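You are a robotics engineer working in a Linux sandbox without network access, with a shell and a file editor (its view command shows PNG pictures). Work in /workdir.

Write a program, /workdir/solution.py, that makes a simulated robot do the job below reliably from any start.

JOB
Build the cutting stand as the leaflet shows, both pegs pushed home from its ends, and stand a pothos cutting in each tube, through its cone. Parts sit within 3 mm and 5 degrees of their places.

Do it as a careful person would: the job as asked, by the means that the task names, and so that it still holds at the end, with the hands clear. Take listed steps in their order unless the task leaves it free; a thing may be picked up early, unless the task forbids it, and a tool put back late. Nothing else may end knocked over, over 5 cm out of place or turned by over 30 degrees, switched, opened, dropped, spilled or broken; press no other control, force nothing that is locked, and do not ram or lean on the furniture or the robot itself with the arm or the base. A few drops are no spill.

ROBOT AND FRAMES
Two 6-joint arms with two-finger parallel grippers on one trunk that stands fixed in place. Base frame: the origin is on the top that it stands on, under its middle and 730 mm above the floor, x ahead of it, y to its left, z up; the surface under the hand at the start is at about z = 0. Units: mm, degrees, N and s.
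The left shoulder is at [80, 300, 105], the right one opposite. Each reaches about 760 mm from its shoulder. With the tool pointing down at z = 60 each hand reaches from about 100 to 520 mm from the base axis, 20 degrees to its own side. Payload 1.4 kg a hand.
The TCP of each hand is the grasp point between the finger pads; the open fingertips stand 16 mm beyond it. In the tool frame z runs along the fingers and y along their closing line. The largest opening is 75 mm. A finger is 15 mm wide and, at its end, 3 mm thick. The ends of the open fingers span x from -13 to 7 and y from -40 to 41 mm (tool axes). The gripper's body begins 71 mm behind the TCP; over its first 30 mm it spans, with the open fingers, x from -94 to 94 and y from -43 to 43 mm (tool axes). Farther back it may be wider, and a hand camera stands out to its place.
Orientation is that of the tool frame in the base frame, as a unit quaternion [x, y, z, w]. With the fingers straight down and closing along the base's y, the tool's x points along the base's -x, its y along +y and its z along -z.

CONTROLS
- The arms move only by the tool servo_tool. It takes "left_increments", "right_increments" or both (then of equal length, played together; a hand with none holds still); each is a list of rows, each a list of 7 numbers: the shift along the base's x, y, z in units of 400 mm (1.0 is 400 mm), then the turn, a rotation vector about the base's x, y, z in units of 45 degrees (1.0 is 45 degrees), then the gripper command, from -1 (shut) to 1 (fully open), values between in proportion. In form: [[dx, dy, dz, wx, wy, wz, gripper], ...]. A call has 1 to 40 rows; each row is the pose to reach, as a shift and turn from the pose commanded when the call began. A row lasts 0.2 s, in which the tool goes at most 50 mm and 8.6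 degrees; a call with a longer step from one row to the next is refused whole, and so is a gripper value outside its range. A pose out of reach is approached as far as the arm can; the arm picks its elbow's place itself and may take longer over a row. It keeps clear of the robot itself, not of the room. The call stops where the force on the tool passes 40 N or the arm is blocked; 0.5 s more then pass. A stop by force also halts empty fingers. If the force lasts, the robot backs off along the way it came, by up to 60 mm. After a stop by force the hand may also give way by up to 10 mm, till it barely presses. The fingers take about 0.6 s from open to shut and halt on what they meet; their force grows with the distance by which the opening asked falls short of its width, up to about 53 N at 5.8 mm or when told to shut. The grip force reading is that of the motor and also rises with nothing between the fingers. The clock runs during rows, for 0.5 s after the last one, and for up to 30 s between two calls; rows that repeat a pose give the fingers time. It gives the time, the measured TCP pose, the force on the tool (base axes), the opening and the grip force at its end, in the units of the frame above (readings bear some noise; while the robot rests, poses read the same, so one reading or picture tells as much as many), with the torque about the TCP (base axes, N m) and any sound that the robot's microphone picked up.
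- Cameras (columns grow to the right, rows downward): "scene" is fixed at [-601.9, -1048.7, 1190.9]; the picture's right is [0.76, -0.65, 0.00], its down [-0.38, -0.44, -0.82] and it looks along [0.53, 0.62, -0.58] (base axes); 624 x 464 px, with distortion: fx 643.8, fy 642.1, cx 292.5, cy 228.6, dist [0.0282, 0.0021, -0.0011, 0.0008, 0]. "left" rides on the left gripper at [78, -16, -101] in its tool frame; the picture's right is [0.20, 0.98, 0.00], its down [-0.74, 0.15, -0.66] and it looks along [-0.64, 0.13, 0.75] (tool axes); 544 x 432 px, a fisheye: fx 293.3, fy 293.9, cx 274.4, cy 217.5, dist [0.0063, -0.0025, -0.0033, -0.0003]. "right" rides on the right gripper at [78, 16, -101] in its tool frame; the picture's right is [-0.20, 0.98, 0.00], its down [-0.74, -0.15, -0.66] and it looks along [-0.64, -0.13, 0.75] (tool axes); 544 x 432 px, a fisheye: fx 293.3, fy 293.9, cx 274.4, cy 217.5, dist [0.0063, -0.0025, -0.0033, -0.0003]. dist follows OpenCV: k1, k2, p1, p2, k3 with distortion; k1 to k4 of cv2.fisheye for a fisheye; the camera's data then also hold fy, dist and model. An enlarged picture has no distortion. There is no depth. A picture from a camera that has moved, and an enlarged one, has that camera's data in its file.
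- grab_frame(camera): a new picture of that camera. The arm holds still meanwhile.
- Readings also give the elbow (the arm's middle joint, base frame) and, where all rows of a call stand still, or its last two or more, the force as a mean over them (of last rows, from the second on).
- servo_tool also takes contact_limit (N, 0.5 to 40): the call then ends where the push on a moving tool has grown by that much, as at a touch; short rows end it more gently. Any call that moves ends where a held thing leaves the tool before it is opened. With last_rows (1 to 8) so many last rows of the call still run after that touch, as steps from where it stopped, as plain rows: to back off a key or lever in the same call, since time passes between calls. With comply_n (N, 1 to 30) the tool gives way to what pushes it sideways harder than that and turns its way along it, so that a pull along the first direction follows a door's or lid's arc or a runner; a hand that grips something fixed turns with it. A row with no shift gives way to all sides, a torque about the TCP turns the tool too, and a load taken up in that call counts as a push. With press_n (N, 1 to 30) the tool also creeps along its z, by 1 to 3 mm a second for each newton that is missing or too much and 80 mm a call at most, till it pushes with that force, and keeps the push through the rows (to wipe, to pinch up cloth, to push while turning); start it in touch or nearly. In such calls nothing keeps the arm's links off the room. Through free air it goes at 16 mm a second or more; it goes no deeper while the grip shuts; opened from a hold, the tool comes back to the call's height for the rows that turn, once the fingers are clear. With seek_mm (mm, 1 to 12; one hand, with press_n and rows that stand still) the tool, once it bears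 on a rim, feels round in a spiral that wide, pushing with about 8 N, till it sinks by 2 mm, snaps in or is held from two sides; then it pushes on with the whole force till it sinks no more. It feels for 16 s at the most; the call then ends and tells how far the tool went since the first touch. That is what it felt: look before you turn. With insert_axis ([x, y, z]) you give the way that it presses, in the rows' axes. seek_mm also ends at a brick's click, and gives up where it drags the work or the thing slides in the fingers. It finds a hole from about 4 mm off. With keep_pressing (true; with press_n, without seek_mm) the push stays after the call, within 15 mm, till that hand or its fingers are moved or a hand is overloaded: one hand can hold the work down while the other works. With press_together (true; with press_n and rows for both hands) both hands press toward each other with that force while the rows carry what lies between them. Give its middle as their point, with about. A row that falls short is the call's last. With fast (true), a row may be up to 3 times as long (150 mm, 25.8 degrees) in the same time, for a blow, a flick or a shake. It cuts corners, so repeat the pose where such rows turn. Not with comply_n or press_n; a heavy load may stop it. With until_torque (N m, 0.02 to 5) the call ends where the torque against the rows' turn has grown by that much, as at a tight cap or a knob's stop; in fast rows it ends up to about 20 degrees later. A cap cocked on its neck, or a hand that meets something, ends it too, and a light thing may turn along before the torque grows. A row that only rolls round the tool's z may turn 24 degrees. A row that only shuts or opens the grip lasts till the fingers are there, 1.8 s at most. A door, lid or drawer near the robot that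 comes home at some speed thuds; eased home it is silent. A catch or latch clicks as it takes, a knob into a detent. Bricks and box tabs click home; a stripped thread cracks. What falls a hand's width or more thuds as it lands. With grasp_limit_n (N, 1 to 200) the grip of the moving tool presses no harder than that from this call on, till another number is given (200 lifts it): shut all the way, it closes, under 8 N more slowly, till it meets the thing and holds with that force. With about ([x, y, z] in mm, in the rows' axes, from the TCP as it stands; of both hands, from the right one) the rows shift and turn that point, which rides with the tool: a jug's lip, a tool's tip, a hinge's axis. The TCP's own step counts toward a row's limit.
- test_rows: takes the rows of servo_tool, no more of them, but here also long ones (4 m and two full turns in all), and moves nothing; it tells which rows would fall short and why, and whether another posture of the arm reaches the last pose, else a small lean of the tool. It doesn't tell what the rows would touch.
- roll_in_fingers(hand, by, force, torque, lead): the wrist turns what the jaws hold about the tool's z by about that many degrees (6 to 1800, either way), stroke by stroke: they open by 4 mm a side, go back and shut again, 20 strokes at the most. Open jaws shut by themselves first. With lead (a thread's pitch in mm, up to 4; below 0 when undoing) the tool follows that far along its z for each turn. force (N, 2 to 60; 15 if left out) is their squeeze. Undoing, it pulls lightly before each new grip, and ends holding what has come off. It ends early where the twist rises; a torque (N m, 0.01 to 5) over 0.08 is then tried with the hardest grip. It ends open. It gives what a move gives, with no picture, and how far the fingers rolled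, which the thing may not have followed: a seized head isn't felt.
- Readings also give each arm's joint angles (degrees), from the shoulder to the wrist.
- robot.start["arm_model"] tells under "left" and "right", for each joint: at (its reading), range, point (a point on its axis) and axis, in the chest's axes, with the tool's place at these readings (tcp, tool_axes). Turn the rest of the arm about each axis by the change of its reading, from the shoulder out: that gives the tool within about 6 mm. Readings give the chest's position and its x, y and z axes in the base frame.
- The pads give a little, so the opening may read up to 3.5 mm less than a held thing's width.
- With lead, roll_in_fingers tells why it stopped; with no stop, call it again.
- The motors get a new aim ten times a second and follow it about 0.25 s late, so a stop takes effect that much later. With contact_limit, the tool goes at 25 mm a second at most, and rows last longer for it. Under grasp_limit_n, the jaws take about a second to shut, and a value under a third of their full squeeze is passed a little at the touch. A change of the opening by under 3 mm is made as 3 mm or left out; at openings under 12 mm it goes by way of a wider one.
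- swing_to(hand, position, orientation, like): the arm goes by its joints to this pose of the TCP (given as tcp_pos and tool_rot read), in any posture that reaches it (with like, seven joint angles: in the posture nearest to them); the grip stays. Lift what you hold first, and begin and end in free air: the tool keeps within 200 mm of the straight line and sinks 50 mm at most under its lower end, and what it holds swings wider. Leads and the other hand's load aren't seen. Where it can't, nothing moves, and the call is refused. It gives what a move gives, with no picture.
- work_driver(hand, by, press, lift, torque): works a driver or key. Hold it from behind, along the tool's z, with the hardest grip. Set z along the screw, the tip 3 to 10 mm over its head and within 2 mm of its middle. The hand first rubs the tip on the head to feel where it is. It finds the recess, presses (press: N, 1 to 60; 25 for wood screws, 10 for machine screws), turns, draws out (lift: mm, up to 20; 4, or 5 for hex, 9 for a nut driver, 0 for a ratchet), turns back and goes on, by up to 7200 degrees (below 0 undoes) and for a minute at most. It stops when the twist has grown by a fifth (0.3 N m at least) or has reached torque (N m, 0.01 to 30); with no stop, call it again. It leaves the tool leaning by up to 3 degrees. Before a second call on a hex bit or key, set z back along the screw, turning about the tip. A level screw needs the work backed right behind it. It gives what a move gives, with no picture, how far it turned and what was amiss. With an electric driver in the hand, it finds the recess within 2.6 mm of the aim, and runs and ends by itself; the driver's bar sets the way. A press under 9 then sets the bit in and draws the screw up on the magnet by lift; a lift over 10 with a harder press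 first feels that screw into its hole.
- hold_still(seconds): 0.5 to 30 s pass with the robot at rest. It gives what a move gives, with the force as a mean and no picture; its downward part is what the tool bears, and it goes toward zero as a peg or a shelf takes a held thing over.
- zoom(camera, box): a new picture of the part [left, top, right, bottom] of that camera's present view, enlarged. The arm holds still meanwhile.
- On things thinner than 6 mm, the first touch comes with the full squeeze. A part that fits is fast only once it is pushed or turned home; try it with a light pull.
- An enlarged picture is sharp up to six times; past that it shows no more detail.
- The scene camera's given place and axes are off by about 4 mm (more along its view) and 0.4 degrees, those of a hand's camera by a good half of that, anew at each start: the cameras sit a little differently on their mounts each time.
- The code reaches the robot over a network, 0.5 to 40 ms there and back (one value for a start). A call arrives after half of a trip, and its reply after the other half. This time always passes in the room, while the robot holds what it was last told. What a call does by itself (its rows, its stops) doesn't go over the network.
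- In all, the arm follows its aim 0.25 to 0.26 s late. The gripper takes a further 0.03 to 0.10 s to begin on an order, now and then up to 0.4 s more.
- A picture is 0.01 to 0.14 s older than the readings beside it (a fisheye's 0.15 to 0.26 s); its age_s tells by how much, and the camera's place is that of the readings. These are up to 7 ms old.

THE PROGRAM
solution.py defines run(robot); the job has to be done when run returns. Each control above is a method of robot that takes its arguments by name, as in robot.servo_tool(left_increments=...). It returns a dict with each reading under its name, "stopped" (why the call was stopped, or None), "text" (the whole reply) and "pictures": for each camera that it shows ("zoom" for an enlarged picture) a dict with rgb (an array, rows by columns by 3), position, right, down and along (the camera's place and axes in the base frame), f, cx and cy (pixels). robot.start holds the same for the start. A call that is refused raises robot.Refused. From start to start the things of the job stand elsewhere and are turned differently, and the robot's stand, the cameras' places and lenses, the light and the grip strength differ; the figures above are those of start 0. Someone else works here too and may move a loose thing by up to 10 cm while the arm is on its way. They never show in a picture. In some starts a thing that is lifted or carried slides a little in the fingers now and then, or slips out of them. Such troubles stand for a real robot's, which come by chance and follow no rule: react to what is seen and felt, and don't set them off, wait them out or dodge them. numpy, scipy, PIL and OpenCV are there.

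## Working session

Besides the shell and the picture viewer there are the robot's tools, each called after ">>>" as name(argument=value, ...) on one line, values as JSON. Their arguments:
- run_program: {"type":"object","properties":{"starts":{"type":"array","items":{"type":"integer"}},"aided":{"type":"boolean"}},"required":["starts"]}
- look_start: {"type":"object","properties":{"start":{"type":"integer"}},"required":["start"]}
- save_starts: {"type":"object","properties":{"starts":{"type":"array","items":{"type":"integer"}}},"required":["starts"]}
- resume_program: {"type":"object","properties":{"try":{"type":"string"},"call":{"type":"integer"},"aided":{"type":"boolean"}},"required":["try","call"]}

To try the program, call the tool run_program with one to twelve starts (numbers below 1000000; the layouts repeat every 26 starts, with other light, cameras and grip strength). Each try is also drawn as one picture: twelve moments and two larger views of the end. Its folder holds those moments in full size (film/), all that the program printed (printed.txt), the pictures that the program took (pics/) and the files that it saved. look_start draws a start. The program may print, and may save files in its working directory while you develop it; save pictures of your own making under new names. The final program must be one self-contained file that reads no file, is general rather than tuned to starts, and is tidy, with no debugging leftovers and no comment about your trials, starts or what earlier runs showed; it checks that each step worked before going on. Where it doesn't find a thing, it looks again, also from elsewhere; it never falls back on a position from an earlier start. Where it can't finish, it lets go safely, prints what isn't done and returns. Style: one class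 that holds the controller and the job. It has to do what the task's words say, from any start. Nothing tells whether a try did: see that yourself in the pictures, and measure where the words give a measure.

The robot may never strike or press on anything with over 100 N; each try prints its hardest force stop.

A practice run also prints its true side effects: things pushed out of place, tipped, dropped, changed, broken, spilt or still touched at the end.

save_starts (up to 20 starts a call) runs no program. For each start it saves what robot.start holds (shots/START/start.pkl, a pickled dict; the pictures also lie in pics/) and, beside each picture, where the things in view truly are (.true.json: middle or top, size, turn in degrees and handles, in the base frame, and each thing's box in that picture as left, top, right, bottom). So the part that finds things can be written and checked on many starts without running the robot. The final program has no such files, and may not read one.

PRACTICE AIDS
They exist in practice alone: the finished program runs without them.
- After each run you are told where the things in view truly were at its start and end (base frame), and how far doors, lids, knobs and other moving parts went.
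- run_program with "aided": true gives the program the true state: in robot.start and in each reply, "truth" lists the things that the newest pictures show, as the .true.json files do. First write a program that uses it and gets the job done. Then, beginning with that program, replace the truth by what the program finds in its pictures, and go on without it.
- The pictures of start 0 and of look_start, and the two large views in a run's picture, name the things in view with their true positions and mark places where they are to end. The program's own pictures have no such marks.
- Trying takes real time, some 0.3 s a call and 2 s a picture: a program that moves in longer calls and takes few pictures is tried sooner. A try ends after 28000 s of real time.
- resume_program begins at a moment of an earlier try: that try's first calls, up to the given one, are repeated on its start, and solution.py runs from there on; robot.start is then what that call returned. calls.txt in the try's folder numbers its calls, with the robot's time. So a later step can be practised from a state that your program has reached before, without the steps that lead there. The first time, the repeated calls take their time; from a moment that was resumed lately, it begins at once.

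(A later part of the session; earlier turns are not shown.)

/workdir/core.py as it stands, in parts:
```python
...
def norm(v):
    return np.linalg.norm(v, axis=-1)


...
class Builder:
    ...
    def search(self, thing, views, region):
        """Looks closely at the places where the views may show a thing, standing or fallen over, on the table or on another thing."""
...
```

View /workdir/tmp/o.png

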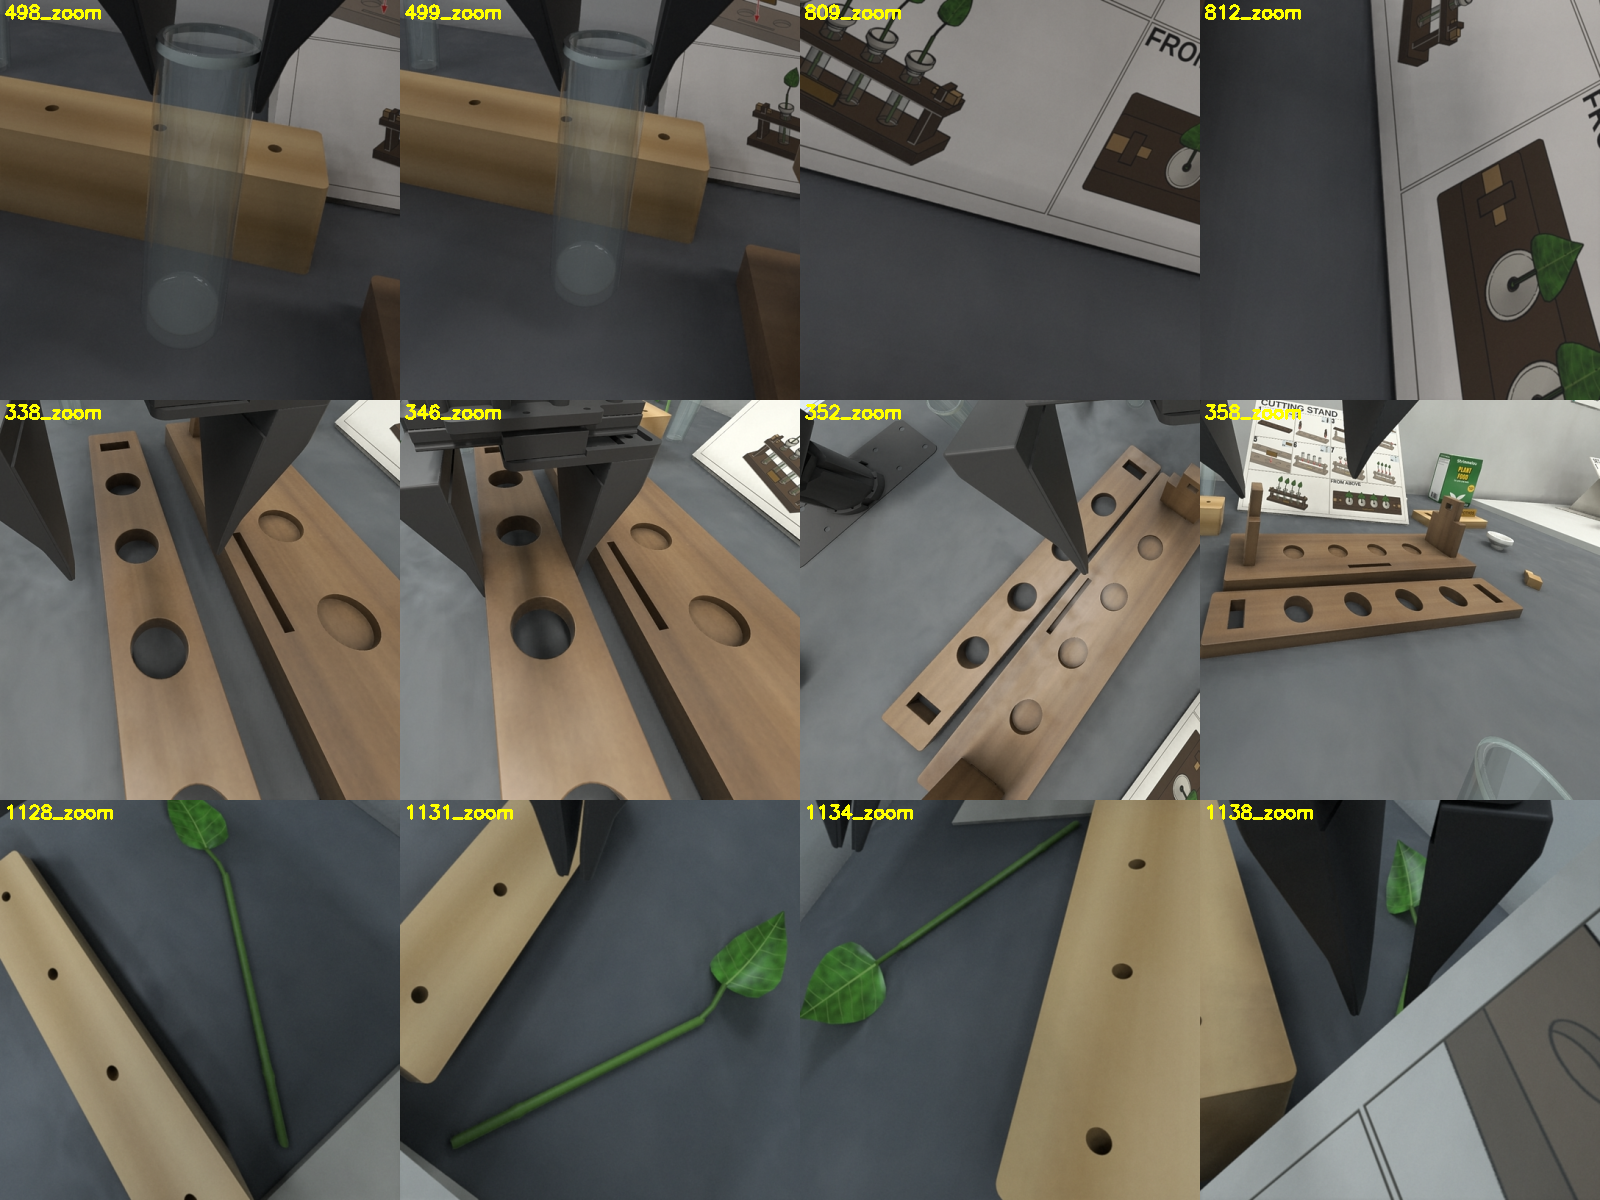

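```bash
cd /workdir && sed -n '/    def bearing/,/    def command/p;/    def motor_angles/,/    def go(/p;/    def reach/,/    def set_fingers/p' core.py; grep -n "^FADING\|^GENTLE\|^FRICTION\|^GAINS\|^STIFF" -A1 core.py | cut -c1-200; grep -hE "locate (peg|upright|plate|tube|cone|rail) 3 " runs/038_*/log.txt | python3 -c "
import sys,re,numpy as np
from collections import defaultdict
D=defaultdict(list)
for l in sys.stdin:
    m=re.search(r'locate (\w+) 3 .*share ([\d.]+) n (\d+) moved \[(.*?)\].*,([-\d.]+) yaw',l)
    if float(m[5])>24 and float(m[2])>.45: D[m[1]].append(np.linalg.norm(np.array(m[4].split(),float)[:3]))
for k,v in D.items(): print(k,len(v),np.sort(v)[-6:].round(1))"
```

```text
    def bearing(self, hand, a):
        """How far the aims have to lead the motors to bear the held thing."""
        out = np.zeros(np.shape(a))
        out[..., 1:5] = GIVE[1:5] * (gravity_torques(a) - gravity_torques(a, self.payload(hand)))
        return out

    def command(self, hand, aims, **options):
    def motor_angles(self, hand, a):
        return a - joint_errors(self.arms[hand].errors, a, self.payload(hand))

    def follow(self, hand, postures, speed):
        """Goes through a chain of postures, easing in and out, with the aims ahead by the friction."""
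        arm = self.arms[hand]
        postures = np.vstack([self.joints(hand), postures])
        turns = norm(untwist(inverse(self.tool(hand, postures[:-1])) @ self.tool(hand, postures[1:]))[:, 3:])
        clock = np.r_[0, np.cumsum(np.maximum(self.travel_of(hand, postures) / speed, turns / 26) + 1e-6)]
        count = int(clock[-1] / 0.2) + 3
        pace = np.minimum(np.minimum(np.arange(1, count + 1), np.arange(count, 0, -1)), 3)
        times = np.r_[0, np.cumsum(pace)] / pace.sum() * clock[-1]
        a = self.motor_angles(hand, np.array([np.interp(times, clock, column) for column in postures.T]).T)
        lead, aims = np.clip(arm.spring, -FRICTION, FRICTION), []
        for last, now in zip(a, a[1:]):
            lead = np.clip(lead + 3 * (now - last), -0.8 * FRICTION, 0.8 * FRICTION)
            aims.append(now + lead)
        self.command(hand, np.array(aims))

    def go(self, hand, goal):
    def reach(self, hand, poses):
        a = self.solve(hand, poses)
        if np.isnan(a).any():
            raise RuntimeError(f'the {hand} arm cannot reach that far')
        return a

    def glide(self, hand, T, speed=35):
        """Takes the tool to a pose on the straight way."""
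        here = self.tool(hand)
        step = untwist(inverse(here) @ T)
        shares = np.linspace(0, 1, int(max(norm(step[:3]) / 4, norm(step[3:]) / 2)) + 2)[1:, None]
        self.follow(hand, self.reach(hand, here @ twist(shares * step)), speed)

    def wiggle(self, hand, postures, strengths=GENTLE):
        """Goes through postures, one a row, with a shake that overcomes the friction of the joints and of a tight fit."""
        shake = (strengths * (-1) ** np.arange(len(strengths)))[:, None] * SHAKE
        self.command(hand, self.motor_angles(hand, postures) + shake)
        self.arms[hand].play = 0.0

    def pressing(self, hand, poses, point, force):
        """The postures to aim at, so that the tool stays at these poses while a point of it presses with a force."""
        a = self.reach(hand, poses)
        levers = np.stack([apply(self.tool(hand, a + d), point) - apply(poses, point) for d in 0.01 * np.eye(6)], -2) / np.radians(10)
        return a + GIVE * (levers * np.asarray(force)[..., None, :]).sum(-1)

    def settle(self, hand, T, tolerance=1.2, points=((0, 0, 0),), tries=3):
        """Shakes the joints free of their friction, in free air, until these points of the tool are where the pose puts them."""
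        arm = self.arms[hand]
        for _ in range(tries):
            self.wiggle(hand, self.reach(hand, T), FADING)
            arm.spring *= np.interp(abs(arm.spring), (0.2, 0.8), (0.65, 0.15))
            if norm(apply(self.tool(hand), points) - apply(T, points)).max() < tolerance:
                return True
        return False

    def set_fingers(self, hand, opening, **options):
183:FRICTION = np.array([0.5, 0.75, 0.85, 0.75, 0.6, 0.5])
184-SHAKE = FRICTION * (1, -1, 1, -1, 1, 1)
185:FADING, GENTLE = np.r_[np.linspace(3, 0.8, 16), 0], np.r_[np.full(10, 1.5), 1.2, 0.8, 0]
186-# Degrees that each joint gives way per N m.
rail 14 [1.3 1.3 1.4 1.6 2.1 4.3]
peg 1 [0.3]
plate 2 [6.6 7.3]
cone 1 [1.5]
```

```bash
cd /workdir && wc -l core.py solution.py && cmp core.py solution.py && cmp core.py tmp/core_v11.py; grep -n "def \|^class " core.py | sed 's/^\([0-9]*\): */\1 /' | awk '{printf "%s %s; ", $1, $3} END {print ""}' | sed 's/([^;]*;/;/g' | fold -w 220
```

```text
  2474 core.py
  2474 solution.py
  4948 total
15 shift; 22 turn; 32 flat; 36 yaw_of; 40 inverse; 47 apply; 54 twist; 62 untwist; 66 axes; 73 norm; 77 unit; 81 grid; 85 span; 92 box; 97 drum; 101 rod; 108 moved; 112 corners; 116 distance; 123 balls; 136 free_share; 1
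52 hidden; 190 frames; 200 joints_for; 217 in_short_steps; 225 gravity_torques; 235 joint_errors; 242 finger_thickness; 246 hand_solids; 258 hand_balls; 269 parked; 279 line; 285 loop; 289 rectangle; 293 circle; 298 cubo
id; 307 shape; 313 moved_edges; 317 joined; 325 upright_shape; 333 cone_shape; 339 block_shape; 381 part; 398 on_stem; 430 entry; 475 on_origin; 480 rests; 485 toppled; 493 lying; 531 camera_pose; 535 lens_pixels; 547 ma
ke_view; 553 tones; 559 pixels; 563 sample; 569 shows; 574 outline; 586 visible_edges; 602 nearest_edges; 618 best_nudge; 626 fit; 655 edge_maps; 670 match; 683 best_fit; 699 locate; 711 locate_along; 720 locate_held; 73
2 warmth; 746 onto_plane; 755 coarse_rays; 762 trust; 771 overhead; 787 from_above; 797 spot; 836 green_maps; 849 softened; 853 green_marks; 864 greenness; 870 green_share; 877 fit_cutting; 894 fit_lying_cutting; 899 fit
_standing_cutting; 908 stem_guesses; 930 spot_cuttings; 945 erase_cutting; 956 Builder:; 957 __init__; 977 read_joints; 985 joints; 990 payload; 994 tool; 997 camera; 1001 solve; 1004 slack; 1009 arm_solids; 1016 add; 10
21 put; 1028 solids; 1031 known; 1034 planted; 1037 blockers; 1040 other_arm; 1044 obstacles; 1052 clearance; 1055 gaps; 1087 load; 1091 travel_of; 1096 between; 1100 rising; 1115 escaping; 1127 find_way; 1136 drawn_in; 
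1139 routes; 1165 bearing; 1171 command; 1195 lose; 1205 take_reply; 1215 motor_angles; 1218 follow; 1234 go; 1241 back_off; 1252 go_to; 1256 reach; 1262 glide; 1269 wiggle; 1275 pressing; 1281 settle; 1291 set_fingers; 
1296 park; 1300 begin_search; 1316 look; 1330 in_sight; 1344 tour; 1354 scan; 1361 quality; 1381 viewpoints; 1402 close_views; 1410 board_in_camera; 1415 calibration_postures; 1436 sight_board; 1449 adjust; 1457 misses; 
1472 calibrate; 1489 first_sight_of_board; 1503 missing; 1506 greens; 1517 guesses; 1539 admit; 1557 take_stock; 1573 survey; 1580 access; 1588 cost_at; 1600 clear_of_thing; 1626 usable; 1630 possible; 1633 ways_to_take;
 1646 ways_to_seat; 1654 ways_in; 1659 leaf_turns; 1667 before_seat; 1672 best_move; 1684 cheapest; 1693 free_places; 1708 rests_for; 1717 plan_direct; 1718 moves; 1725 plan_relay; 1731 moves; 1745 places_for; 1751 plan_
aside; 1758 loose; 1761 gap; 1765 lying_on; 1770 plan_clearing; 1785 next_move; 1794 moves; 1802 strokes; 1814 room; 1820 rake_way; 1828 tools; 1850 plan_rake; 1852 distance_of; 1855 options; 1869 stand; 1872 free_seats;
 1875 nearest_seat; 1878 offset; 1885 holder_of; 1893 host_of; 1901 note; 1908 filled; 1912 accept; 1920 round_seat; 1925 sight; 1950 sunk; 1956 find_stand; 1966 check_cones; 1975 find_again; 1991 look_closely; 2012 meas
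ured; 2020 search; 2036 find_lost; 2057 sight_cutting_in_hand; 2065 note_grip; 2071 check_grip; 2090 witness_grip; 2099 sight_seat; 2128 hover; 2134 close_in; 2153 holds; 2156 holds_well; 2159 pinch; 2173 take; 2194 let_
go; 2201 release; 2210 to_tool; 2215 set_down; 2226 as_held; 2235 put_away; 2246 rake; 2262 aim_at_seat; 2275 left_to_go; 2278 line_up; 2284 feel_in; 2297 push_in; 2310 stir; 2320 lower_in; 2332 back_out; 2340 turn_anew;
 2352 mount; 2364 stir_home; 2377 squeeze_home; 2406 report; 2409 advance; 2438 lay_down; 2447 finish; 2457 work; 2473 run; 
```

```bash
cd /workdir && sed -n 2128,2474p core.py
```

```text
    def hover(self, move, T):
        """Brings the open hand to where it begins its way to a grip at T."""
        self.set_fingers(move.hand, move.part.opening)
        self.go_to(move.hand, shift(*move.take.way) @ T)
        self.settle(move.hand, shift(*move.take.way) @ T, tries=1)

    def close_in(self, move, T):
        """Takes the open fingers round a thing, and well past a lying stem; fingertips that come near the table are set down on it.

        A stem that is propped up by its leaf topples easily, so the finger that would raise it is brought the nearer.
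        """
        hand, thing, way = move.hand, move.thing, unit(move.take.way)
        lowest = apply(T, hand_balls(hand, move.part.opening)[:, :3])[:, 2].min()
        stem = apply(thing.T, (0, 0, move.grip[2, 3]))[2] if thing.kind == 'cutting' and thing.T[2, 2] < 0.5 else np.inf
        level, propped = min(lowest, stem - 7), 7 < stem < 45
        goal = shift(z=(level if level >= 2 else -2) - lowest) @ T
        for back, tolerance in ((20, 1.2), (12 if propped else 7 if level < 2 else level - lowest, 1.0)):
            self.glide(hand, shift(*back * way) @ T, 30)
            self.settle(hand, shift(*back * way) @ T, tolerance, tries=3)
        if propped:
            toward = 0.4 * unit(thing.T[:3, 1] * (1, 1, 0)) + (0, 0, 1)
            self.follow(hand, self.reach(hand, goal @ shift(y=np.array([0, 2.5]) * np.sign(T[:3, 1] @ toward))), 12)
        elif level < 2:
            self.glide(hand, goal, 12)

    def holds(self, move):
        return self.arms[move.hand].opening > 1.5 and self.reply[move.hand + '_finger_force'] > 0.4

    def holds_well(self, move):
        return self.holds(move) and -4.5 < self.arms[move.hand].opening - move.part.width < 2.5

    def pinch(self, move):
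        """Closes the fingers lightly on a stem, the more firmly the farther from its leaf.

        Under a force limit, the first touch would come with the full squeeze. So an opening just short of the stem's width is
        asked for, as often as it takes for the fingers to stop where they hold it.
        """
        hand, need = move.hand, np.interp(move.grip[2, 3], (60, 135), (3, 1.5))
        for count in range(24):
            self.set_fingers(hand, 4.7, grasp_limit_n=200)
            force = self.reply[hand + '_finger_force']
            if force > np.interp(count, (7, 15), (need, 1.1)) or force < 0.4 and self.arms[hand].opening < 4.6:
                return
            self.set_fingers(hand, self.rng.uniform(8.3, 11))

    def take(self, move):
        hand, thing, part, arm = move.hand, move.thing, move.part, self.arms[move.hand]
        self.hover(move, thing.T @ move.grip)
        if not self.find_again(hand, thing):
            thing.lost = True
            raise RuntimeError(f'the {thing.kind} is not where it was')
        if thing.seat is not None:
            return
        thing.lost = True
        self.close_in(move, thing.T @ move.grip)
        self.pinch(move) if thing.kind == 'cutting' else self.set_fingers(hand, 0, grasp_limit_n=part.force)
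        if not self.holds_well(move):
            self.let_go(hand, part.opening, move.take.way)
            raise RuntimeError(f'the fingers missed the {thing.kind}')
        off = untwist(inverse(self.tool(hand)) @ thing.T @ move.grip) * (1, 0, 1, 0, 1, 0)
        arm.held, arm.move, arm.grip = thing, move, twist(off) @ inverse(move.grip)
        thing.host, thing.views, thing.lost = None, None, False
        self.glide(hand, move.take.stations[-1] @ inverse(move.take.stations[0]) @ self.tool(hand))
        if not (self.check_grip(hand) or self.holds_well(move)):
            self.lose(hand)

    def let_go(self, hand, opening, way):
        self.arms[hand].held = None
        self.command(hand, np.tile(self.arms[hand].read, (2, 1)))
        self.set_fingers(hand, opening)
        self.glide(hand, shift(*way) @ self.tool(hand))
        self.settle(hand, self.tool(hand), tries=1)

    def release(self, move, T):
        """Lets go of a thing that should now rest at T, and looks whether it does."""
        thing = move.thing
        thing.T, thing.lost, thing.host = T, True, None if move.seat is None else self.board
        self.let_go(move.hand, move.part.opening, move.leave.way)
        if thing.kind != 'cutting':
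            self.find_again(move.hand, thing)
            thing.lost |= move.seat is not None and thing.seat is None and thing.kind != 'peg'

    def to_tool(self, move):
        """The tool's pose in the frame of the place that the held thing is to take; a cutting may take it with any roll."""
        T = move.turn @ inverse(self.arms[move.hand].grip)
        return turn('z', -untwist(T @ inverse(move.turn @ move.grip))[5]) @ T if move.thing.kind == 'cutting' else T

    def set_down(self, move):
        hand, place = move.hand, move.leave.stations[0]
        self.go_to(hand, move.leave.stations[-1] @ self.to_tool(move))
        self.check_grip(hand)
        T = place @ self.to_tool(move)
        self.glide(hand, shift(z=12) @ T)
        self.settle(hand, shift(z=12) @ T, 2)
        self.glide(hand, shift(z=-2) @ T, 15)
        move.thing.moves += 1
        self.release(move, toppled(move.thing.kind, place) @ move.turn)

    def as_held(self, move):
        """The one grip that the hand has, as a family, and the way it was come by."""
        grip = inverse(self.arms[move.hand].grip)
        if move.thing.kind == 'cutting':
            grip = grip @ shift(y=apply(inverse(grip), (0, 0, grip[2, 3]))[1])
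        part = Record(**{**vars(move.part), 'grips': grip[None], 'cost': np.zeros(1), 'symmetry': np.eye(4)[None], 'margin': -4})
        return part, {hand: Record(cost=np.array([0 if hand == move.hand else np.inf]), turn=np.eye(4)[None], way=[move.take.way],
                                   stations=move.take.stations) for hand in SIDE}

    def put_away(self, hand):
        """Sets down a thing that could not be brought to where it was meant to go; if nowhere else, then where it came from."""
        arm = self.arms[hand]
        move, thing = arm.move, arm.held
        self.back_out(move)
        part, takes = self.as_held(move)
        thing.T = move.take.stations[0].copy()
        moves = (self.places_for(thing, part, takes, rest) for rest in self.rests_for(thing))
        arm.move = next(filter(None, moves), Record(**{**vars(move), 'leave': move.take, 'turn': np.eye(4), 'seat': None}))
        self.set_down(arm.move)

    def rake(self, stroke):
        """Draws a thing along the table; it and the cuttings near its way have to be found anew."""
        hand, thing = stroke.hand, stroke.thing
        poses = self.tool(hand, stroke.postures)
        self.set_fingers(hand, RAKE)
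        self.go_to(hand, poses[0])
        self.follow(hand, stroke.postures[1:2], 30)
        self.settle(hand, poses[1])
        thing.T, thing.moves = stroke.T, thing.moves + 1
        for other in [thing] + [t for t in self.loose('cutting') if self.gap(t, self.solids([thing])) < 20]:
            other.lost, other.views = True, None
        self.follow(hand, self.reach(hand, shift(z=-2) @ poses[2:-2]), 20)
        self.follow(hand, stroke.postures[-2:], 30)

    # ------------------------------------------------------------ fitting

    def aim_at_seat(self, move, gap, x=0.0, y=0.0, tilt=0.0, push_x=0.0, push_y=0.0, push=0.0):
        """The postures for the held part so far short of its seat, with its foot so far aside, so tilted and so pushed.

        x and y run away from the wrist. A part that is deep in its hole swings about the rim.
        """
        kind, way, to_tool = move.thing.kind, ENTRIES[move.thing.kind], self.to_tool(move)
        sx, sy = np.where((inverse(way.frame) @ move.turn @ move.grip)[:2, 2] < 0, -1, 1)
        swing = np.degrees((way.depth - gap > 45) / np.maximum(way.depth - gap, 1))
        aside = shift(sx * x, sy * y) @ turn('y', sx * (way.tilt[0] * tilt - swing * x)) @ turn('x', sy * (swing * y - way.tilt[1] * tilt))
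        force = np.stack(np.broadcast_arrays(sx * push_x, sy * push_y, -push), -1) @ (self.board.T @ move.seat @ way.frame)[:3, :3].T
        poses = self.before_seat(kind, move.seat, gap, aside) @ to_tool
        return self.pressing(move.hand, poses, apply(inverse(to_tool), way.foot).mean(0), force)

    def left_to_go(self, move):
        return self.offset(move.thing, move.seat)[0]

    def line_up(self, move, *aim):
        """Brings the held part, in free air, exactly before its seat."""
        self.follow(move.hand, self.aim_at_seat(move, *np.transpose([aim])), 40)
        foot = apply(inverse(self.to_tool(move)), ENTRIES[move.thing.kind].foot)
        self.settle(move.hand, self.tool(move.hand, self.aim_at_seat(move, *aim)), 1.2, foot)

    def feel_in(self, move, error):
        """Sets the held part on the rim of its seat and slides it to where it drops in."""
        hand, way = move.hand, ENTRIES[move.thing.kind]
        rim, (x, y) = way.depth, way.slides[0, :2] + error
        self.line_up(move, rim + 10, x, y, 1)
        path = [(rim + 10, x, y, 1, 0, 0, 0), (rim - 1, x, y, 1, 0, 0, 0)]
        for gap, (dx, dy, push_x, push_y) in zip(np.linspace(rim - 1, rim - 3, len(way.slides)), way.slides):
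            path.append((gap, dx + error[0], dy + error[1], 1, push_x, push_y, way.push))
        path.append((rim - 6, 0, 0, 0.3, 0, 0, way.push / 2))
        self.follow(hand, self.aim_at_seat(move, *np.transpose(path)), way.speed)
        self.wiggle(hand, self.aim_at_seat(move, rim - 7, push=way.push / 2))
        return self.left_to_go(move) < rim - 4

    def push_in(self, move):
        """Works a part that has found its seat in all the way, with more force where it sticks."""
        hand, kind, way = move.hand, move.thing.kind, ENTRIES[move.thing.kind]
        gaps = np.linspace(way.depth - 7, way.last, int(np.ceil((way.depth - 7 - way.last) / 20)) + 1)
        for start, goal in zip(gaps, gaps[1:]):
            self.wiggle(hand, self.aim_at_seat(move, np.linspace(start, goal, len(GENTLE))))
            for push in way.push * np.arange(1, 4 if kind == 'peg' else 3):
                if self.left_to_go(move) > goal + (4 if goal > way.last else 1.5) or (goal == 0 and push == way.push):
                    self.wiggle(hand, self.aim_at_seat(move, max(goal, self.left_to_go(move) - 3), push=push))
            if kind == 'rail':
                self.check_grip(hand)
        return self.left_to_go(move) < {'rail': 10, 'peg': 18.8}.get(kind, 3)

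    def stir(self, move, goal):
        """Stirs a round part, under a light push, until it has sunk as far as the goal."""
        way = ENTRIES[move.thing.kind]
        for k in range(way.stirs):
            x, y = min(k * 1.5, 2 + k / 4) * np.array([np.cos(1.3 * k), np.sin(1.3 * k)])
            self.wiggle(move.hand, self.aim_at_seat(move, max(goal, self.left_to_go(move) - 3), x, y, 0, x / 6, y / 6, way.push), GENTLE[5:])
            if self.left_to_go(move) < goal + way.leeway[0] - 0.5:
                return True
        return False

    def lower_in(self, move, error):
        """Lowers a round part into its seat. A tube that is through the rail is never drawn back, as it could lift the rail."""
        hand, way, tube = move.hand, ENTRIES[move.thing.kind], move.thing.kind == 'tube'
        gaps = [way.depth + 8, *way.stops, way.last]
        self.line_up(move, gaps[0], *error)
        for start, goal in zip(gaps, gaps[1:]):
            self.follow(hand, self.aim_at_seat(move, np.linspace(start, goal, 8)), 25)
            if not self.stir(move, goal) and not (tube and self.left_to_go(move) < way.depth - 20):
                return False
        self.wiggle(hand, self.aim_at_seat(move, max(way.last, self.left_to_go(move) - 3), push=way.push / 2), GENTLE[7:])
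        return True

    def back_out(self, move):
        """Draws the held part out of its seat, if it is in or at it."""
        if move.seat is not None:
            (gap, aside), hover = self.offset(move.thing, move.seat), ENTRIES[move.thing.kind].depth + 12
            if gap < hover - 3 and aside < 40:
                out = (self.board.T @ move.seat @ ENTRIES[move.thing.kind].frame)[:3, 2]
                self.glide(move.hand, shift(*(hover - gap) * out) @ self.tool(move.hand), 25)

    def turn_anew(self, move):
        """Chooses again how and where a cutting goes in, if it has turned between the fingers."""
        if norm(untwist(self.arms[move.hand].grip @ move.grip)[3:]) < 12:
            return
        part, takes = self.as_held(move)
        seats = sorted(self.free_seats('cutting'), key=lambda seat: norm((seat - move.seat)[:3, 3]))
        better = self.cheapest(self.best_move(move.thing, part, takes, self.ways_to_seat(move.thing, part, seat, takes), seat) for seat in seats)
        if not better:
            raise RuntimeError('the cutting has turned too far between the fingers')
        vars(move).update(vars(better))
        self.go_to(move.hand, move.leave.stations[-1] @ self.to_tool(move))

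    def mount(self, move):
        kind, way = move.thing.kind, ENTRIES[move.thing.kind]
        for attempt in range(8):
            self.sight_seat(move, kind == 'rail' or attempt % 3 == 2)
            if kind == 'cutting':
                self.turn_anew(move)
            error = self.rng.normal(size=2) * min(attempt / 2, 1.2)
            if self.feel_in(move, error) and self.push_in(move) if len(way.slides) else self.lower_in(move, error):
                return self.release(move, self.before_seat(kind, move.seat, self.left_to_go(move) if kind == 'peg' else 0) @ move.turn)
            self.back_out(move)
        raise RuntimeError(f'the {kind} does not go into its seat')

    def stir_home(self, tube):
        """Takes hold of a tube that stands in its hole but beside its dimple, and stirs it in."""
        move = self.plan_direct(tube, self.nearest_seat(tube))
        if not move:
            raise RuntimeError('no hand can stir the tube home')
        move.take.stations = move.take.stations[:1]
        tube.mishaps += 1
        self.take(move)
        if self.arms[move.hand].held:
            self.stir(move, 0)
            self.wiggle(move.hand, self.aim_at_seat(move, 0), GENTLE[7:])
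            self.release(move, self.board.T @ move.seat @ move.turn)

    def squeeze_home(self, peg):
        """Squeezes a peg that sticks in its hole; the opening of the fingers tells whether its head has met the upright."""
        seat = self.nearest_seat(peg)
        stations = (self.board.T @ seat)[None]
        ways = {hand: self.access(hand, peg, SQUEEZE, stations, SQUEEZE.symmetry, usable, self.stand()) for hand, usable in self.usable(SQUEEZE).items()}
        move = self.best_move(peg, SQUEEZE, ways, ways)
        if not move:
            raise RuntimeError('no hand can squeeze the peg home')
        hand, way = move.hand, unit(move.take.way)
        self.hover(move, self.board.T @ seat @ move.grip)
        self.find_stand([self.look(hand, self.round_seat(seat))])
        T, peg.lost = self.board.T @ seat @ shift(x=min(20 - self.offset(peg, seat)[0], 0)) @ move.grip, True
        self.glide(hand, shift(*8 * way) @ T)
        self.settle(hand, shift(*8 * way) @ T, 1.0)
        self.wiggle(hand, self.reach(hand, shift(*np.outer(way, np.linspace(8, 0, len(GENTLE)))) @ T))
        self.set_fingers(hand, 0, grasp_limit_n=200)
        self.set_fingers(hand, 0)
        home = abs(self.arms[hand].opening - SQUEEZE.width) < 1
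        self.let_go(hand, SQUEEZE.opening, move.take.way)
        if not self.find_again(hand, peg):
            self.find_lost(peg)
        if home and peg.host is self.board:
            self.accept(peg)
        if peg.seat is None:
            peg.mishaps += 1
            raise RuntimeError('the peg is not home yet')

    # ------------------------------------------------------------ the job

    def report(self, text):
        print(f"{self.reply['time_s']:5.0f} s  {text}")

    def advance(self, kind):
        """Does the next thing that a step needs."""
        holding, lost = [hand for hand in SIDE if self.arms[hand].held], [t for t in self.things if t.lost]
        if holding:
            return self.put_away(holding[0])
        if not self.board:
            return self.survey()
        if lost:
            return self.find_lost(lost[0])
        if not self.loose(kind):
            return self.take_stock()
        self.searching = False
        for thing in self.loose('peg', 'tube'):
            if thing.host is self.board:
                return self.squeeze_home(thing) if thing.kind == 'peg' else self.stir_home(thing)
        move = self.next_move(kind, self.free_seats(kind))
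        if not move:
            stroke = self.cheapest(self.plan_rake(thing) for thing in self.loose(kind) if not thing.host and thing.moves < MOST_MOVES)
            if not stroke:
                raise RuntimeError(f'no {kind} can be brought to its seat')
            return self.rake(stroke)
        (x, y), goal = move.thing.T[:2, 3], 'a better place' if move.seat is None else 'its seat'
        self.report(f'The {move.hand} hand brings the {move.thing.kind} at ({x:.0f}, {y:.0f}) to {goal}.')
        move.thing.mishaps += 1
        self.take(move)
        if self.arms[move.hand].held:
            self.set_down(move) if move.seat is None else self.mount(move)
        move.thing.mishaps -= 1

    def lay_down(self, hand):
        """Lowers what the hand holds until it bears on something, and lets go."""
        arm = self.arms[hand]
        a = self.solve(hand, shift(z=-np.arange(0, 600, 4)) @ self.tool(hand))
        a = a[:np.cumprod(self.slack(hand, a) > -1).sum()]
        gaps = self.clearance(hand, a, self.obstacles(hand), load=self.load(hand))
        self.follow(hand, a[:np.cumprod(gaps > 0).sum() + 1], 30)
        self.let_go(hand, arm.move.part.opening, (0, 0, HOVER))

    def finish(self):
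        """Frees the hands and takes them clear of everything."""
        for hand, arm in self.arms.items():
            for action in (self.put_away, self.lay_down, self.park):
                try:
                    if arm.held or action == self.park:
                        action(hand)
                except Exception as trouble:
                    self.report(trouble)

    def work(self):
        """Works at the first step that has a free seat, for as long as there is one and its troubles are not too many."""
        turns = {kind: 20 + 12 * len(seats) for kind, seats in STEPS.items()}
        patience = {kind: 7 + 2 * len(seats) for kind, seats in STEPS.items()}
        while (kind := next(filter(self.free_seats, STEPS), None)) and turns[kind] and patience[kind]:
            turns[kind] -= 1
            try:
                self.advance(kind)
            except Exception as trouble:
                patience[kind] -= 1
                self.report(f'{kind} step: {trouble}')
        self.finish()
        left = [f'{len(self.free_seats(kind))} x {kind}' for kind in STEPS if self.free_seats(kind)]
        self.report('Not done: ' + ', '.join(left) if left else 'The stand is built and the cuttings stand in it.')


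def run(robot):
    Builder(robot).work()
```

```bash
cd /workdir && sed -n 1866,2127p core.py
```

```text
    # ------------------------------------------------------------ checking by eye

    def stand(self):
        return [self.board] + [t for t in self.things if t.seat is not None and t.kind != 'cutting']

    def free_seats(self, kind):
        return [seat for seat in STEPS[kind] if not any(t.kind == kind and np.array_equal(t.seat, seat) for t in self.things)]

    def nearest_seat(self, thing):
        return min(self.free_seats(thing.kind), key=lambda seat: norm((self.board.T @ seat - thing.T)[:3, 3]))

    def offset(self, thing, seat):
        """How far a part is short of a seat, and how far beside the way into it."""
        way = ENTRIES[thing.kind]
        poses = inverse(self.board.T @ seat) @ thing.T @ GRIPS[thing.kind][0].symmetry
        off = min((apply(poses, way.foot) - way.foot) @ way.frame[:3, :3], key=lambda off: norm(off).max())
        return off[:, 2].max(), norm(off[:, :2]).max()

    def holder_of(self, thing):
        """The rack or the block, if a thing stands in one of its holes."""
        for holder in self.things if thing.T[2, 2] > 0.9 else ():
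            holes = {'rack': [hole for kind, hole in IN_RACK if kind == thing.kind], 'block': IN_BLOCK * (thing.kind == 'cutting')}
            if any(norm((holder.T @ hole - thing.T)[:3, 3]) < (9 if holder.kind == 'rack' else 25) for hole in holes.get(holder.kind, ())):
                return holder
        return None

    def host_of(self, thing):
        """The board, the rack or the block, if a part sticks in it."""
        if thing.kind in STEPS:
            way, (gap, aside) = ENTRIES[thing.kind], self.offset(thing, self.nearest_seat(thing))
            if -way.leeway[0] - 2 < gap < way.depth + (4 if thing.kind == 'peg' else -2) and aside < way.leeway[1] and thing.T[2, 2] > 0.95:
                return self.board
        return self.holder_of(thing)

    def note(self, thing, T):
        """Notes a measured pose, and whether a part has reached its seat; a peg has only once it has been squeezed home."""
        self.put(thing, T)
        thing.lost, thing.host = False, self.host_of(thing)
        if thing.host is self.board and thing.kind != 'peg':
            self.accept(thing)

    def filled(self, kind, seat):
        """Whether a part of a kind is seated above or below a seat."""
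        return any(t.kind == kind and t.seat is not None and t.seat[0, 3] == seat[0, 3] for t in self.things)

    def accept(self, thing):
        """Counts a part as seated if it is all the way in; not a cutting that has no cone, or whose leaf hangs over a free seat."""
        seat = self.nearest_seat(thing)
        if thing.kind == 'cutting' and (not self.filled('cone', seat) or self.gap(thing, self.ways_in(seat, 10)) < 0):
            return
        if self.offset(thing, seat)[0] < ENTRIES[thing.kind].leeway[0]:
            thing.seat, thing.T = seat, thing.T if thing.kind == 'cutting' else self.board.T @ seat

    def round_seat(self, seat):
        """Points that span the stand near a seat."""
        top = corners(self.solids(self.stand()))[:, 2].max()
        return apply(self.board.T, grid(np.clip(seat[0, 3] + np.array([-110, 110]), -200, 200), (-48, 48), (24, top)))

    def sight(self, views, thing, T, doubt, spread=STANDING):
        """A fit for a thing that should be near T, together with what is fixed in it."""
        if thing.kind == 'cutting':
            maps = self.greens(views, thing)
            if thing.host is self.board:
                T = fit_standing_cutting(views, maps, self.board.T @ self.nearest_seat(thing), self.rng)[0]
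                return Record(T=T, share=green_share(views, maps, T) - 0.1)
            T, score = fit_lying_cutting(views, maps, T, doubt, self.rng)
            return Record(T=T, share=score - 0.1)
        members = [thing] + [t for t in self.known() if t.host is thing and t.seat is not None and t.kind not in ('tube', 'cutting')]
        form = joined([(SHAPES[t.kind], inverse(thing.T) @ t.T) for t in members]) if members[1:] else SHAPES[thing.kind]
        blockers = self.blockers(*members) + moved(self.solids([t for t in self.things if t.lost and t.host is thing]), np.eye(4), 2)
        if thing.host is self.board and spread is not FALLEN:
            way, seat = ENTRIES[thing.kind], self.board.T @ self.nearest_seat(thing)
            found = locate_along(views, form, seat, (seat @ way.frame)[:3, 2] * way.depth, 8 * (thing.kind == 'tube'), blockers)
        else:
            aligned = spread is STANDING and (thing.host or thing.kind == 'plate' and len(views) == 1)
            found = locate(views, form, T, doubt, LOOSE if aligned else spread, blockers)
        found.share *= min(found.count / 25, 1)
        if thing.kind in WARMTHS and not thing.host and warmth(views, form, found.T, blockers) < WARMTHS[thing.kind]:
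            found.share /= 2
        if thing.kind in STEPS and not self.host_of(Record(kind=thing.kind, T=found.T)) and self.sunk(thing, found.T):
            found.share /= 2
        return found

    def sunk(self, thing, T):
        """Whether a thing at T would lie partly inside the table or another thing."""
        body = balls(moved(SHAPES[thing.kind].solids, T), 5)
        solids = [s for t in self.known(thing) if t.kind != 'cutting' and t.host is not thing for s in self.solids([t])[:1]]
        return min([(body[:, 2] - body[:, 3]).min() + 3] + [(distance(s, body[:, :3]) - body[:, 3]).min() for s in solids]) < -5.5

    def find_stand(self, views, doubt=5):
        """Notes where exactly the stand stands, if the views show it."""
        found = self.sight(views, self.board, flat(*self.board.T[:2, 3], yaw_of(self.board.T)), doubt)
        seen = found.share > 0.5 and found.count > 60
        if seen:
            self.put(self.board, found.T)
            if len(views) > 1:
                self.check_cones(views)
        return seen

    def check_cones(self, views):
        """Makes sure that no cone has come off its tube while no cutting held it there."""
        for cone in self.things:
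            if cone.kind == 'cone' and cone.seat is not None and not self.filled('cutting', cone.seat):
                found = locate(views, SHAPES['cone'], cone.T, 3, SEATED, self.blockers(cone))
                if found.count > 70 and found.share < 0.42:
                    cone.seat, cone.lost = None, True
                    raise RuntimeError('a cone has come off its tube')

    def find_again(self, hand, thing):
        """Looks at a thing from where the hand is and notes where exactly it stands, if it is there."""
        if thing.host is self.board:
            self.find_stand([self.look(hand, self.round_seat(self.nearest_seat(thing)))])
        view = self.look(hand, corners(self.solids([thing])), 18)
        if thing.kind == 'cutting':
            if thing.views:
                T = self.sight(thing.views + [view, view], thing, thing.T, 1.5).T
                thing.T = T @ turn('z', -untwist(inverse(thing.T) @ T)[5])
            return bool(thing.views) and greenness([view], self.greens([view], thing), thing.T[None])[0] > 0.4
        found = self.sight([view], thing, thing.T, 7)
        seen = found.share > (0.35 if norm((found.T - thing.T)[:3, 3]) < 4 and thing.kind in ('tube', 'cone') else 0.45)
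        if seen:
            self.note(thing, found.T)
        return seen

    def look_closely(self, thing, poses, album=None):
        """Looks from several sides whether a thing is near one of the poses, and notes it there; the album keeps the views."""
        points, in_stand = corners(moved(SHAPES[thing.kind].solids, poses[0])), thing.host is self.board
        if in_stand:
            points = np.vstack([points, self.round_seat(self.nearest_seat(thing))[1::2]])
        views = self.close_views(points, 4 if thing.kind == 'cutting' else 3, self.blockers(thing), 35 if in_stand else 50)
        if not views:
            return False
        if album is not None:
            album += views
        if in_stand:
            self.find_stand(views)
        fits = [self.sight(views, thing, T, 5 if thing.kind == 'cutting' else 12) for T in poses]
        best = max(fits, key=lambda found: found.share)
        if thing.kind in STEPS and thing.kind != 'cutting' and best.share < 0.75:
            best = max([best] + [self.sight(views, thing, T, 12, FALLEN) for T in poses], key=lambda found: found.share - 0.1 * (found is not best))
        if best.share > (0.5 if thing.kind in STEPS else INVENTORY[thing.kind][2]):
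            thing.views = views if thing.kind == 'cutting' else None
            self.note(thing, best.T)
        return not thing.lost

    def measured(self, thing):
        """Measures a lying cutting from close by, unless that has been done."""
        if thing.kind == 'cutting' and not thing.views:
            thing.lost = True
            if not self.look_closely(thing, [thing.T]):
                raise RuntimeError('a cutting is not where it was')
        return True

    def search(self, thing, views, region):
        """Looks closely at the places where the views may show a thing, standing or fallen over, on the table or on another thing."""
        tops = {round(SHAPES[t.kind].level + t.T[2, 3]) for t in self.known() if t.kind in ('board', 'rack', 'block', 'rail')
                and self.gap(thing, moved(self.solids([t]), shift(z=-t.T[2, 3]))) < 50}
        small = thing.kind in TUMBLES
        guesses = [found for base in {0} | (tops if small else set()) for rest in [None] + rests(thing.kind)[1:]
                   for found in self.guesses(thing.kind, views, region, 1, rest, base) if found.share > 0.3]
        guesses = [found.T for found in sorted(guesses, key=lambda found: -found.share)]
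        for _ in range(3):
            middles = [apply(T, SHAPES[thing.kind].solids[0].T[:3, 3]) for T in guesses]
            near = [norm(middle - middles[0]) < 35 for middle in middles]
            if guesses and self.look_closely(thing, [T for T, close in zip(guesses, near) if close][:5]):
                return True
            guesses = [T for T, close in zip(guesses, near) if not close]
        return False

    def find_lost(self, thing):
        """Looks for a thing that is not as expected: at its place, where its host has got to, round that place, then all over the table."""
        self.begin_search()
        views = []
        if self.look_closely(thing, [thing.T], views):
            return
        host, thing.host = thing.host, None
        if host:
            host.lost, before = True, host.T
            self.find_lost(host)
            thing.T = host.T @ inverse(before) @ thing.T
            if norm((host.T - before)[:3, 3]) > 6 and self.look_closely(thing, [thing.T]):
                return
        body = corners(self.solids([thing]))[:, :2]
        for reach, count in ((130, 7), (260, 9), (2000, 25), (2000, 15)):
            region = np.maximum(body.min(0) - reach, TABLE[0]) // CELL * CELL, np.minimum(body.max(0) + reach, TABLE[1])
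            views += self.scan(region, count, views)
            if self.search(thing, views, region):
                return
        raise RuntimeError(f'the {thing.kind} cannot be found')

    def sight_cutting_in_hand(self, hand, views, *spreads):
        """The held cutting's pose in the tool frame, how well the views bear that out, and how sure they make it."""
        thing, tool = self.arms[hand].held, self.tool(hand)
        pivot = axes(np.cross(tool[:3, 1], thing.T[:3, 2]), tool[:3, 1], thing.T[:3, 2], tool[:3, 3])
        maps = self.greens(views, thing)
        T, score = max((fit_cutting(views, maps, thing.T, pivot, np.array(spread), self.rng) for spread in spreads), key=lambda result: result[1])
        return Record(T=inverse(tool) @ T, share=green_share(views, maps, T) - 0.15, score=score)

    def note_grip(self, hand, found):
        arm = self.arms[hand]
        if found.share > 0.45:
            arm.grip, arm.held.T = found.T, self.tool(hand) @ found.T
        return found.share > 0.45

    def check_grip(self, hand):
        """Looks at what the hand holds and notes how it sits between the fingers; of a cutting, this tells only that it is there."""
        arm, tool = self.arms[hand], self.tool(hand)
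        thing, form, blockers = arm.held, SHAPES[arm.held.kind], self.blockers(arm.held)
        body, spread = corners(self.solids([thing])), HELD.get(thing.kind, SLIDING)
        view = self.look(hand, body, 12)
        if thing.kind == 'cutting':
            return self.sight_cutting_in_hand(hand, [view], (1, 0.5, 4, 0.5, 10, 12)).share > 0.45
        fits = [locate_held(view, form, tool, arm.grip, 6, spread, blockers)]
        if fits[0].share < 0.7:
            view = self.look(hand, np.vstack([body, body - (0, 0, 50)]), 20)
            for slid in (0, 18, 36, 54):
                grip = shift(*-slid * tool[2, :3] * (1, 0, 1)) @ arm.grip
                fits.append(locate_held(view, form, tool, grip, 13, spread, blockers))
                fits[-1].share -= 0.04 + slid / 600
                if min(distance(s, np.zeros((1, 3))) for s in moved(form.solids, fits[-1].T)) > 16:
                    fits.pop()
        return self.note_grip(hand, max(fits, key=lambda found: found.share))

    def witness_grip(self, hand, views):
        """Notes how a thing sits between the fingers, as the other hand's views show it."""
        thing = self.arms[hand].held
        if thing.kind == 'cutting':
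            found = self.sight_cutting_in_hand(hand, views, (3, 3, 4, 3, 7, 14), (6, 6, 8, 6, 12, 25), (4, 4, 14, 5, 25, 50))
            return found.score > 0.63 and self.note_grip(hand, found)
        found = locate(views, SHAPES[thing.kind], thing.T, 6, SEATED, self.blockers(thing))
        return self.note_grip(hand, Record(T=inverse(self.tool(hand)) @ found.T, share=found.share * min(found.count / 40, 1)))

    def sight_seat(self, move, witnessed):
        """Measures the held part and the stand; where that is asked or the hand's own camera cannot see both, the other hand's does."""
        hand, kind, way = move.hand, move.thing.kind, ENTRIES[move.thing.kind]
        lookout = self.board.T @ way.lookout @ inverse(self.board.T) @ self.tool(hand, self.aim_at_seat(move, way.depth + 12))
        self.go_to(hand, lookout)
        self.settle(hand, lookout, tries=1)
        gripped = kind != 'cutting' and self.check_grip(hand)
        if gripped and not witnessed and self.find_stand([self.look(hand, self.round_seat(move.seat))]):
            return
        points, album = np.vstack([corners(self.solids([move.thing])), self.round_seat(move.seat)[1::2]]), []
        if kind == 'cutting':
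            points = np.vstack([points, apply(move.thing.T, grid((0,), (0,), np.arange(0, 120, 10)))])
        for _ in range(3 if kind == 'cutting' else 2):
            views = self.close_views(points, 3, self.blockers(move.thing), 35)
            if not views:
                raise RuntimeError(f'the other hand cannot look at the {kind}')
            album = views + album * (kind == 'cutting')
            gripped, stands = self.witness_grip(hand, album) or gripped, self.find_stand(views)
            if gripped and stands:
                break
        self.park(OTHER[hand])
        if not stands:
            self.board.lost = True
            raise RuntimeError('the stand is not where it was')
        if not gripped:
            raise RuntimeError(f'the {kind} cannot be seen in the hand')

    # ------------------------------------------------------------ handling
```

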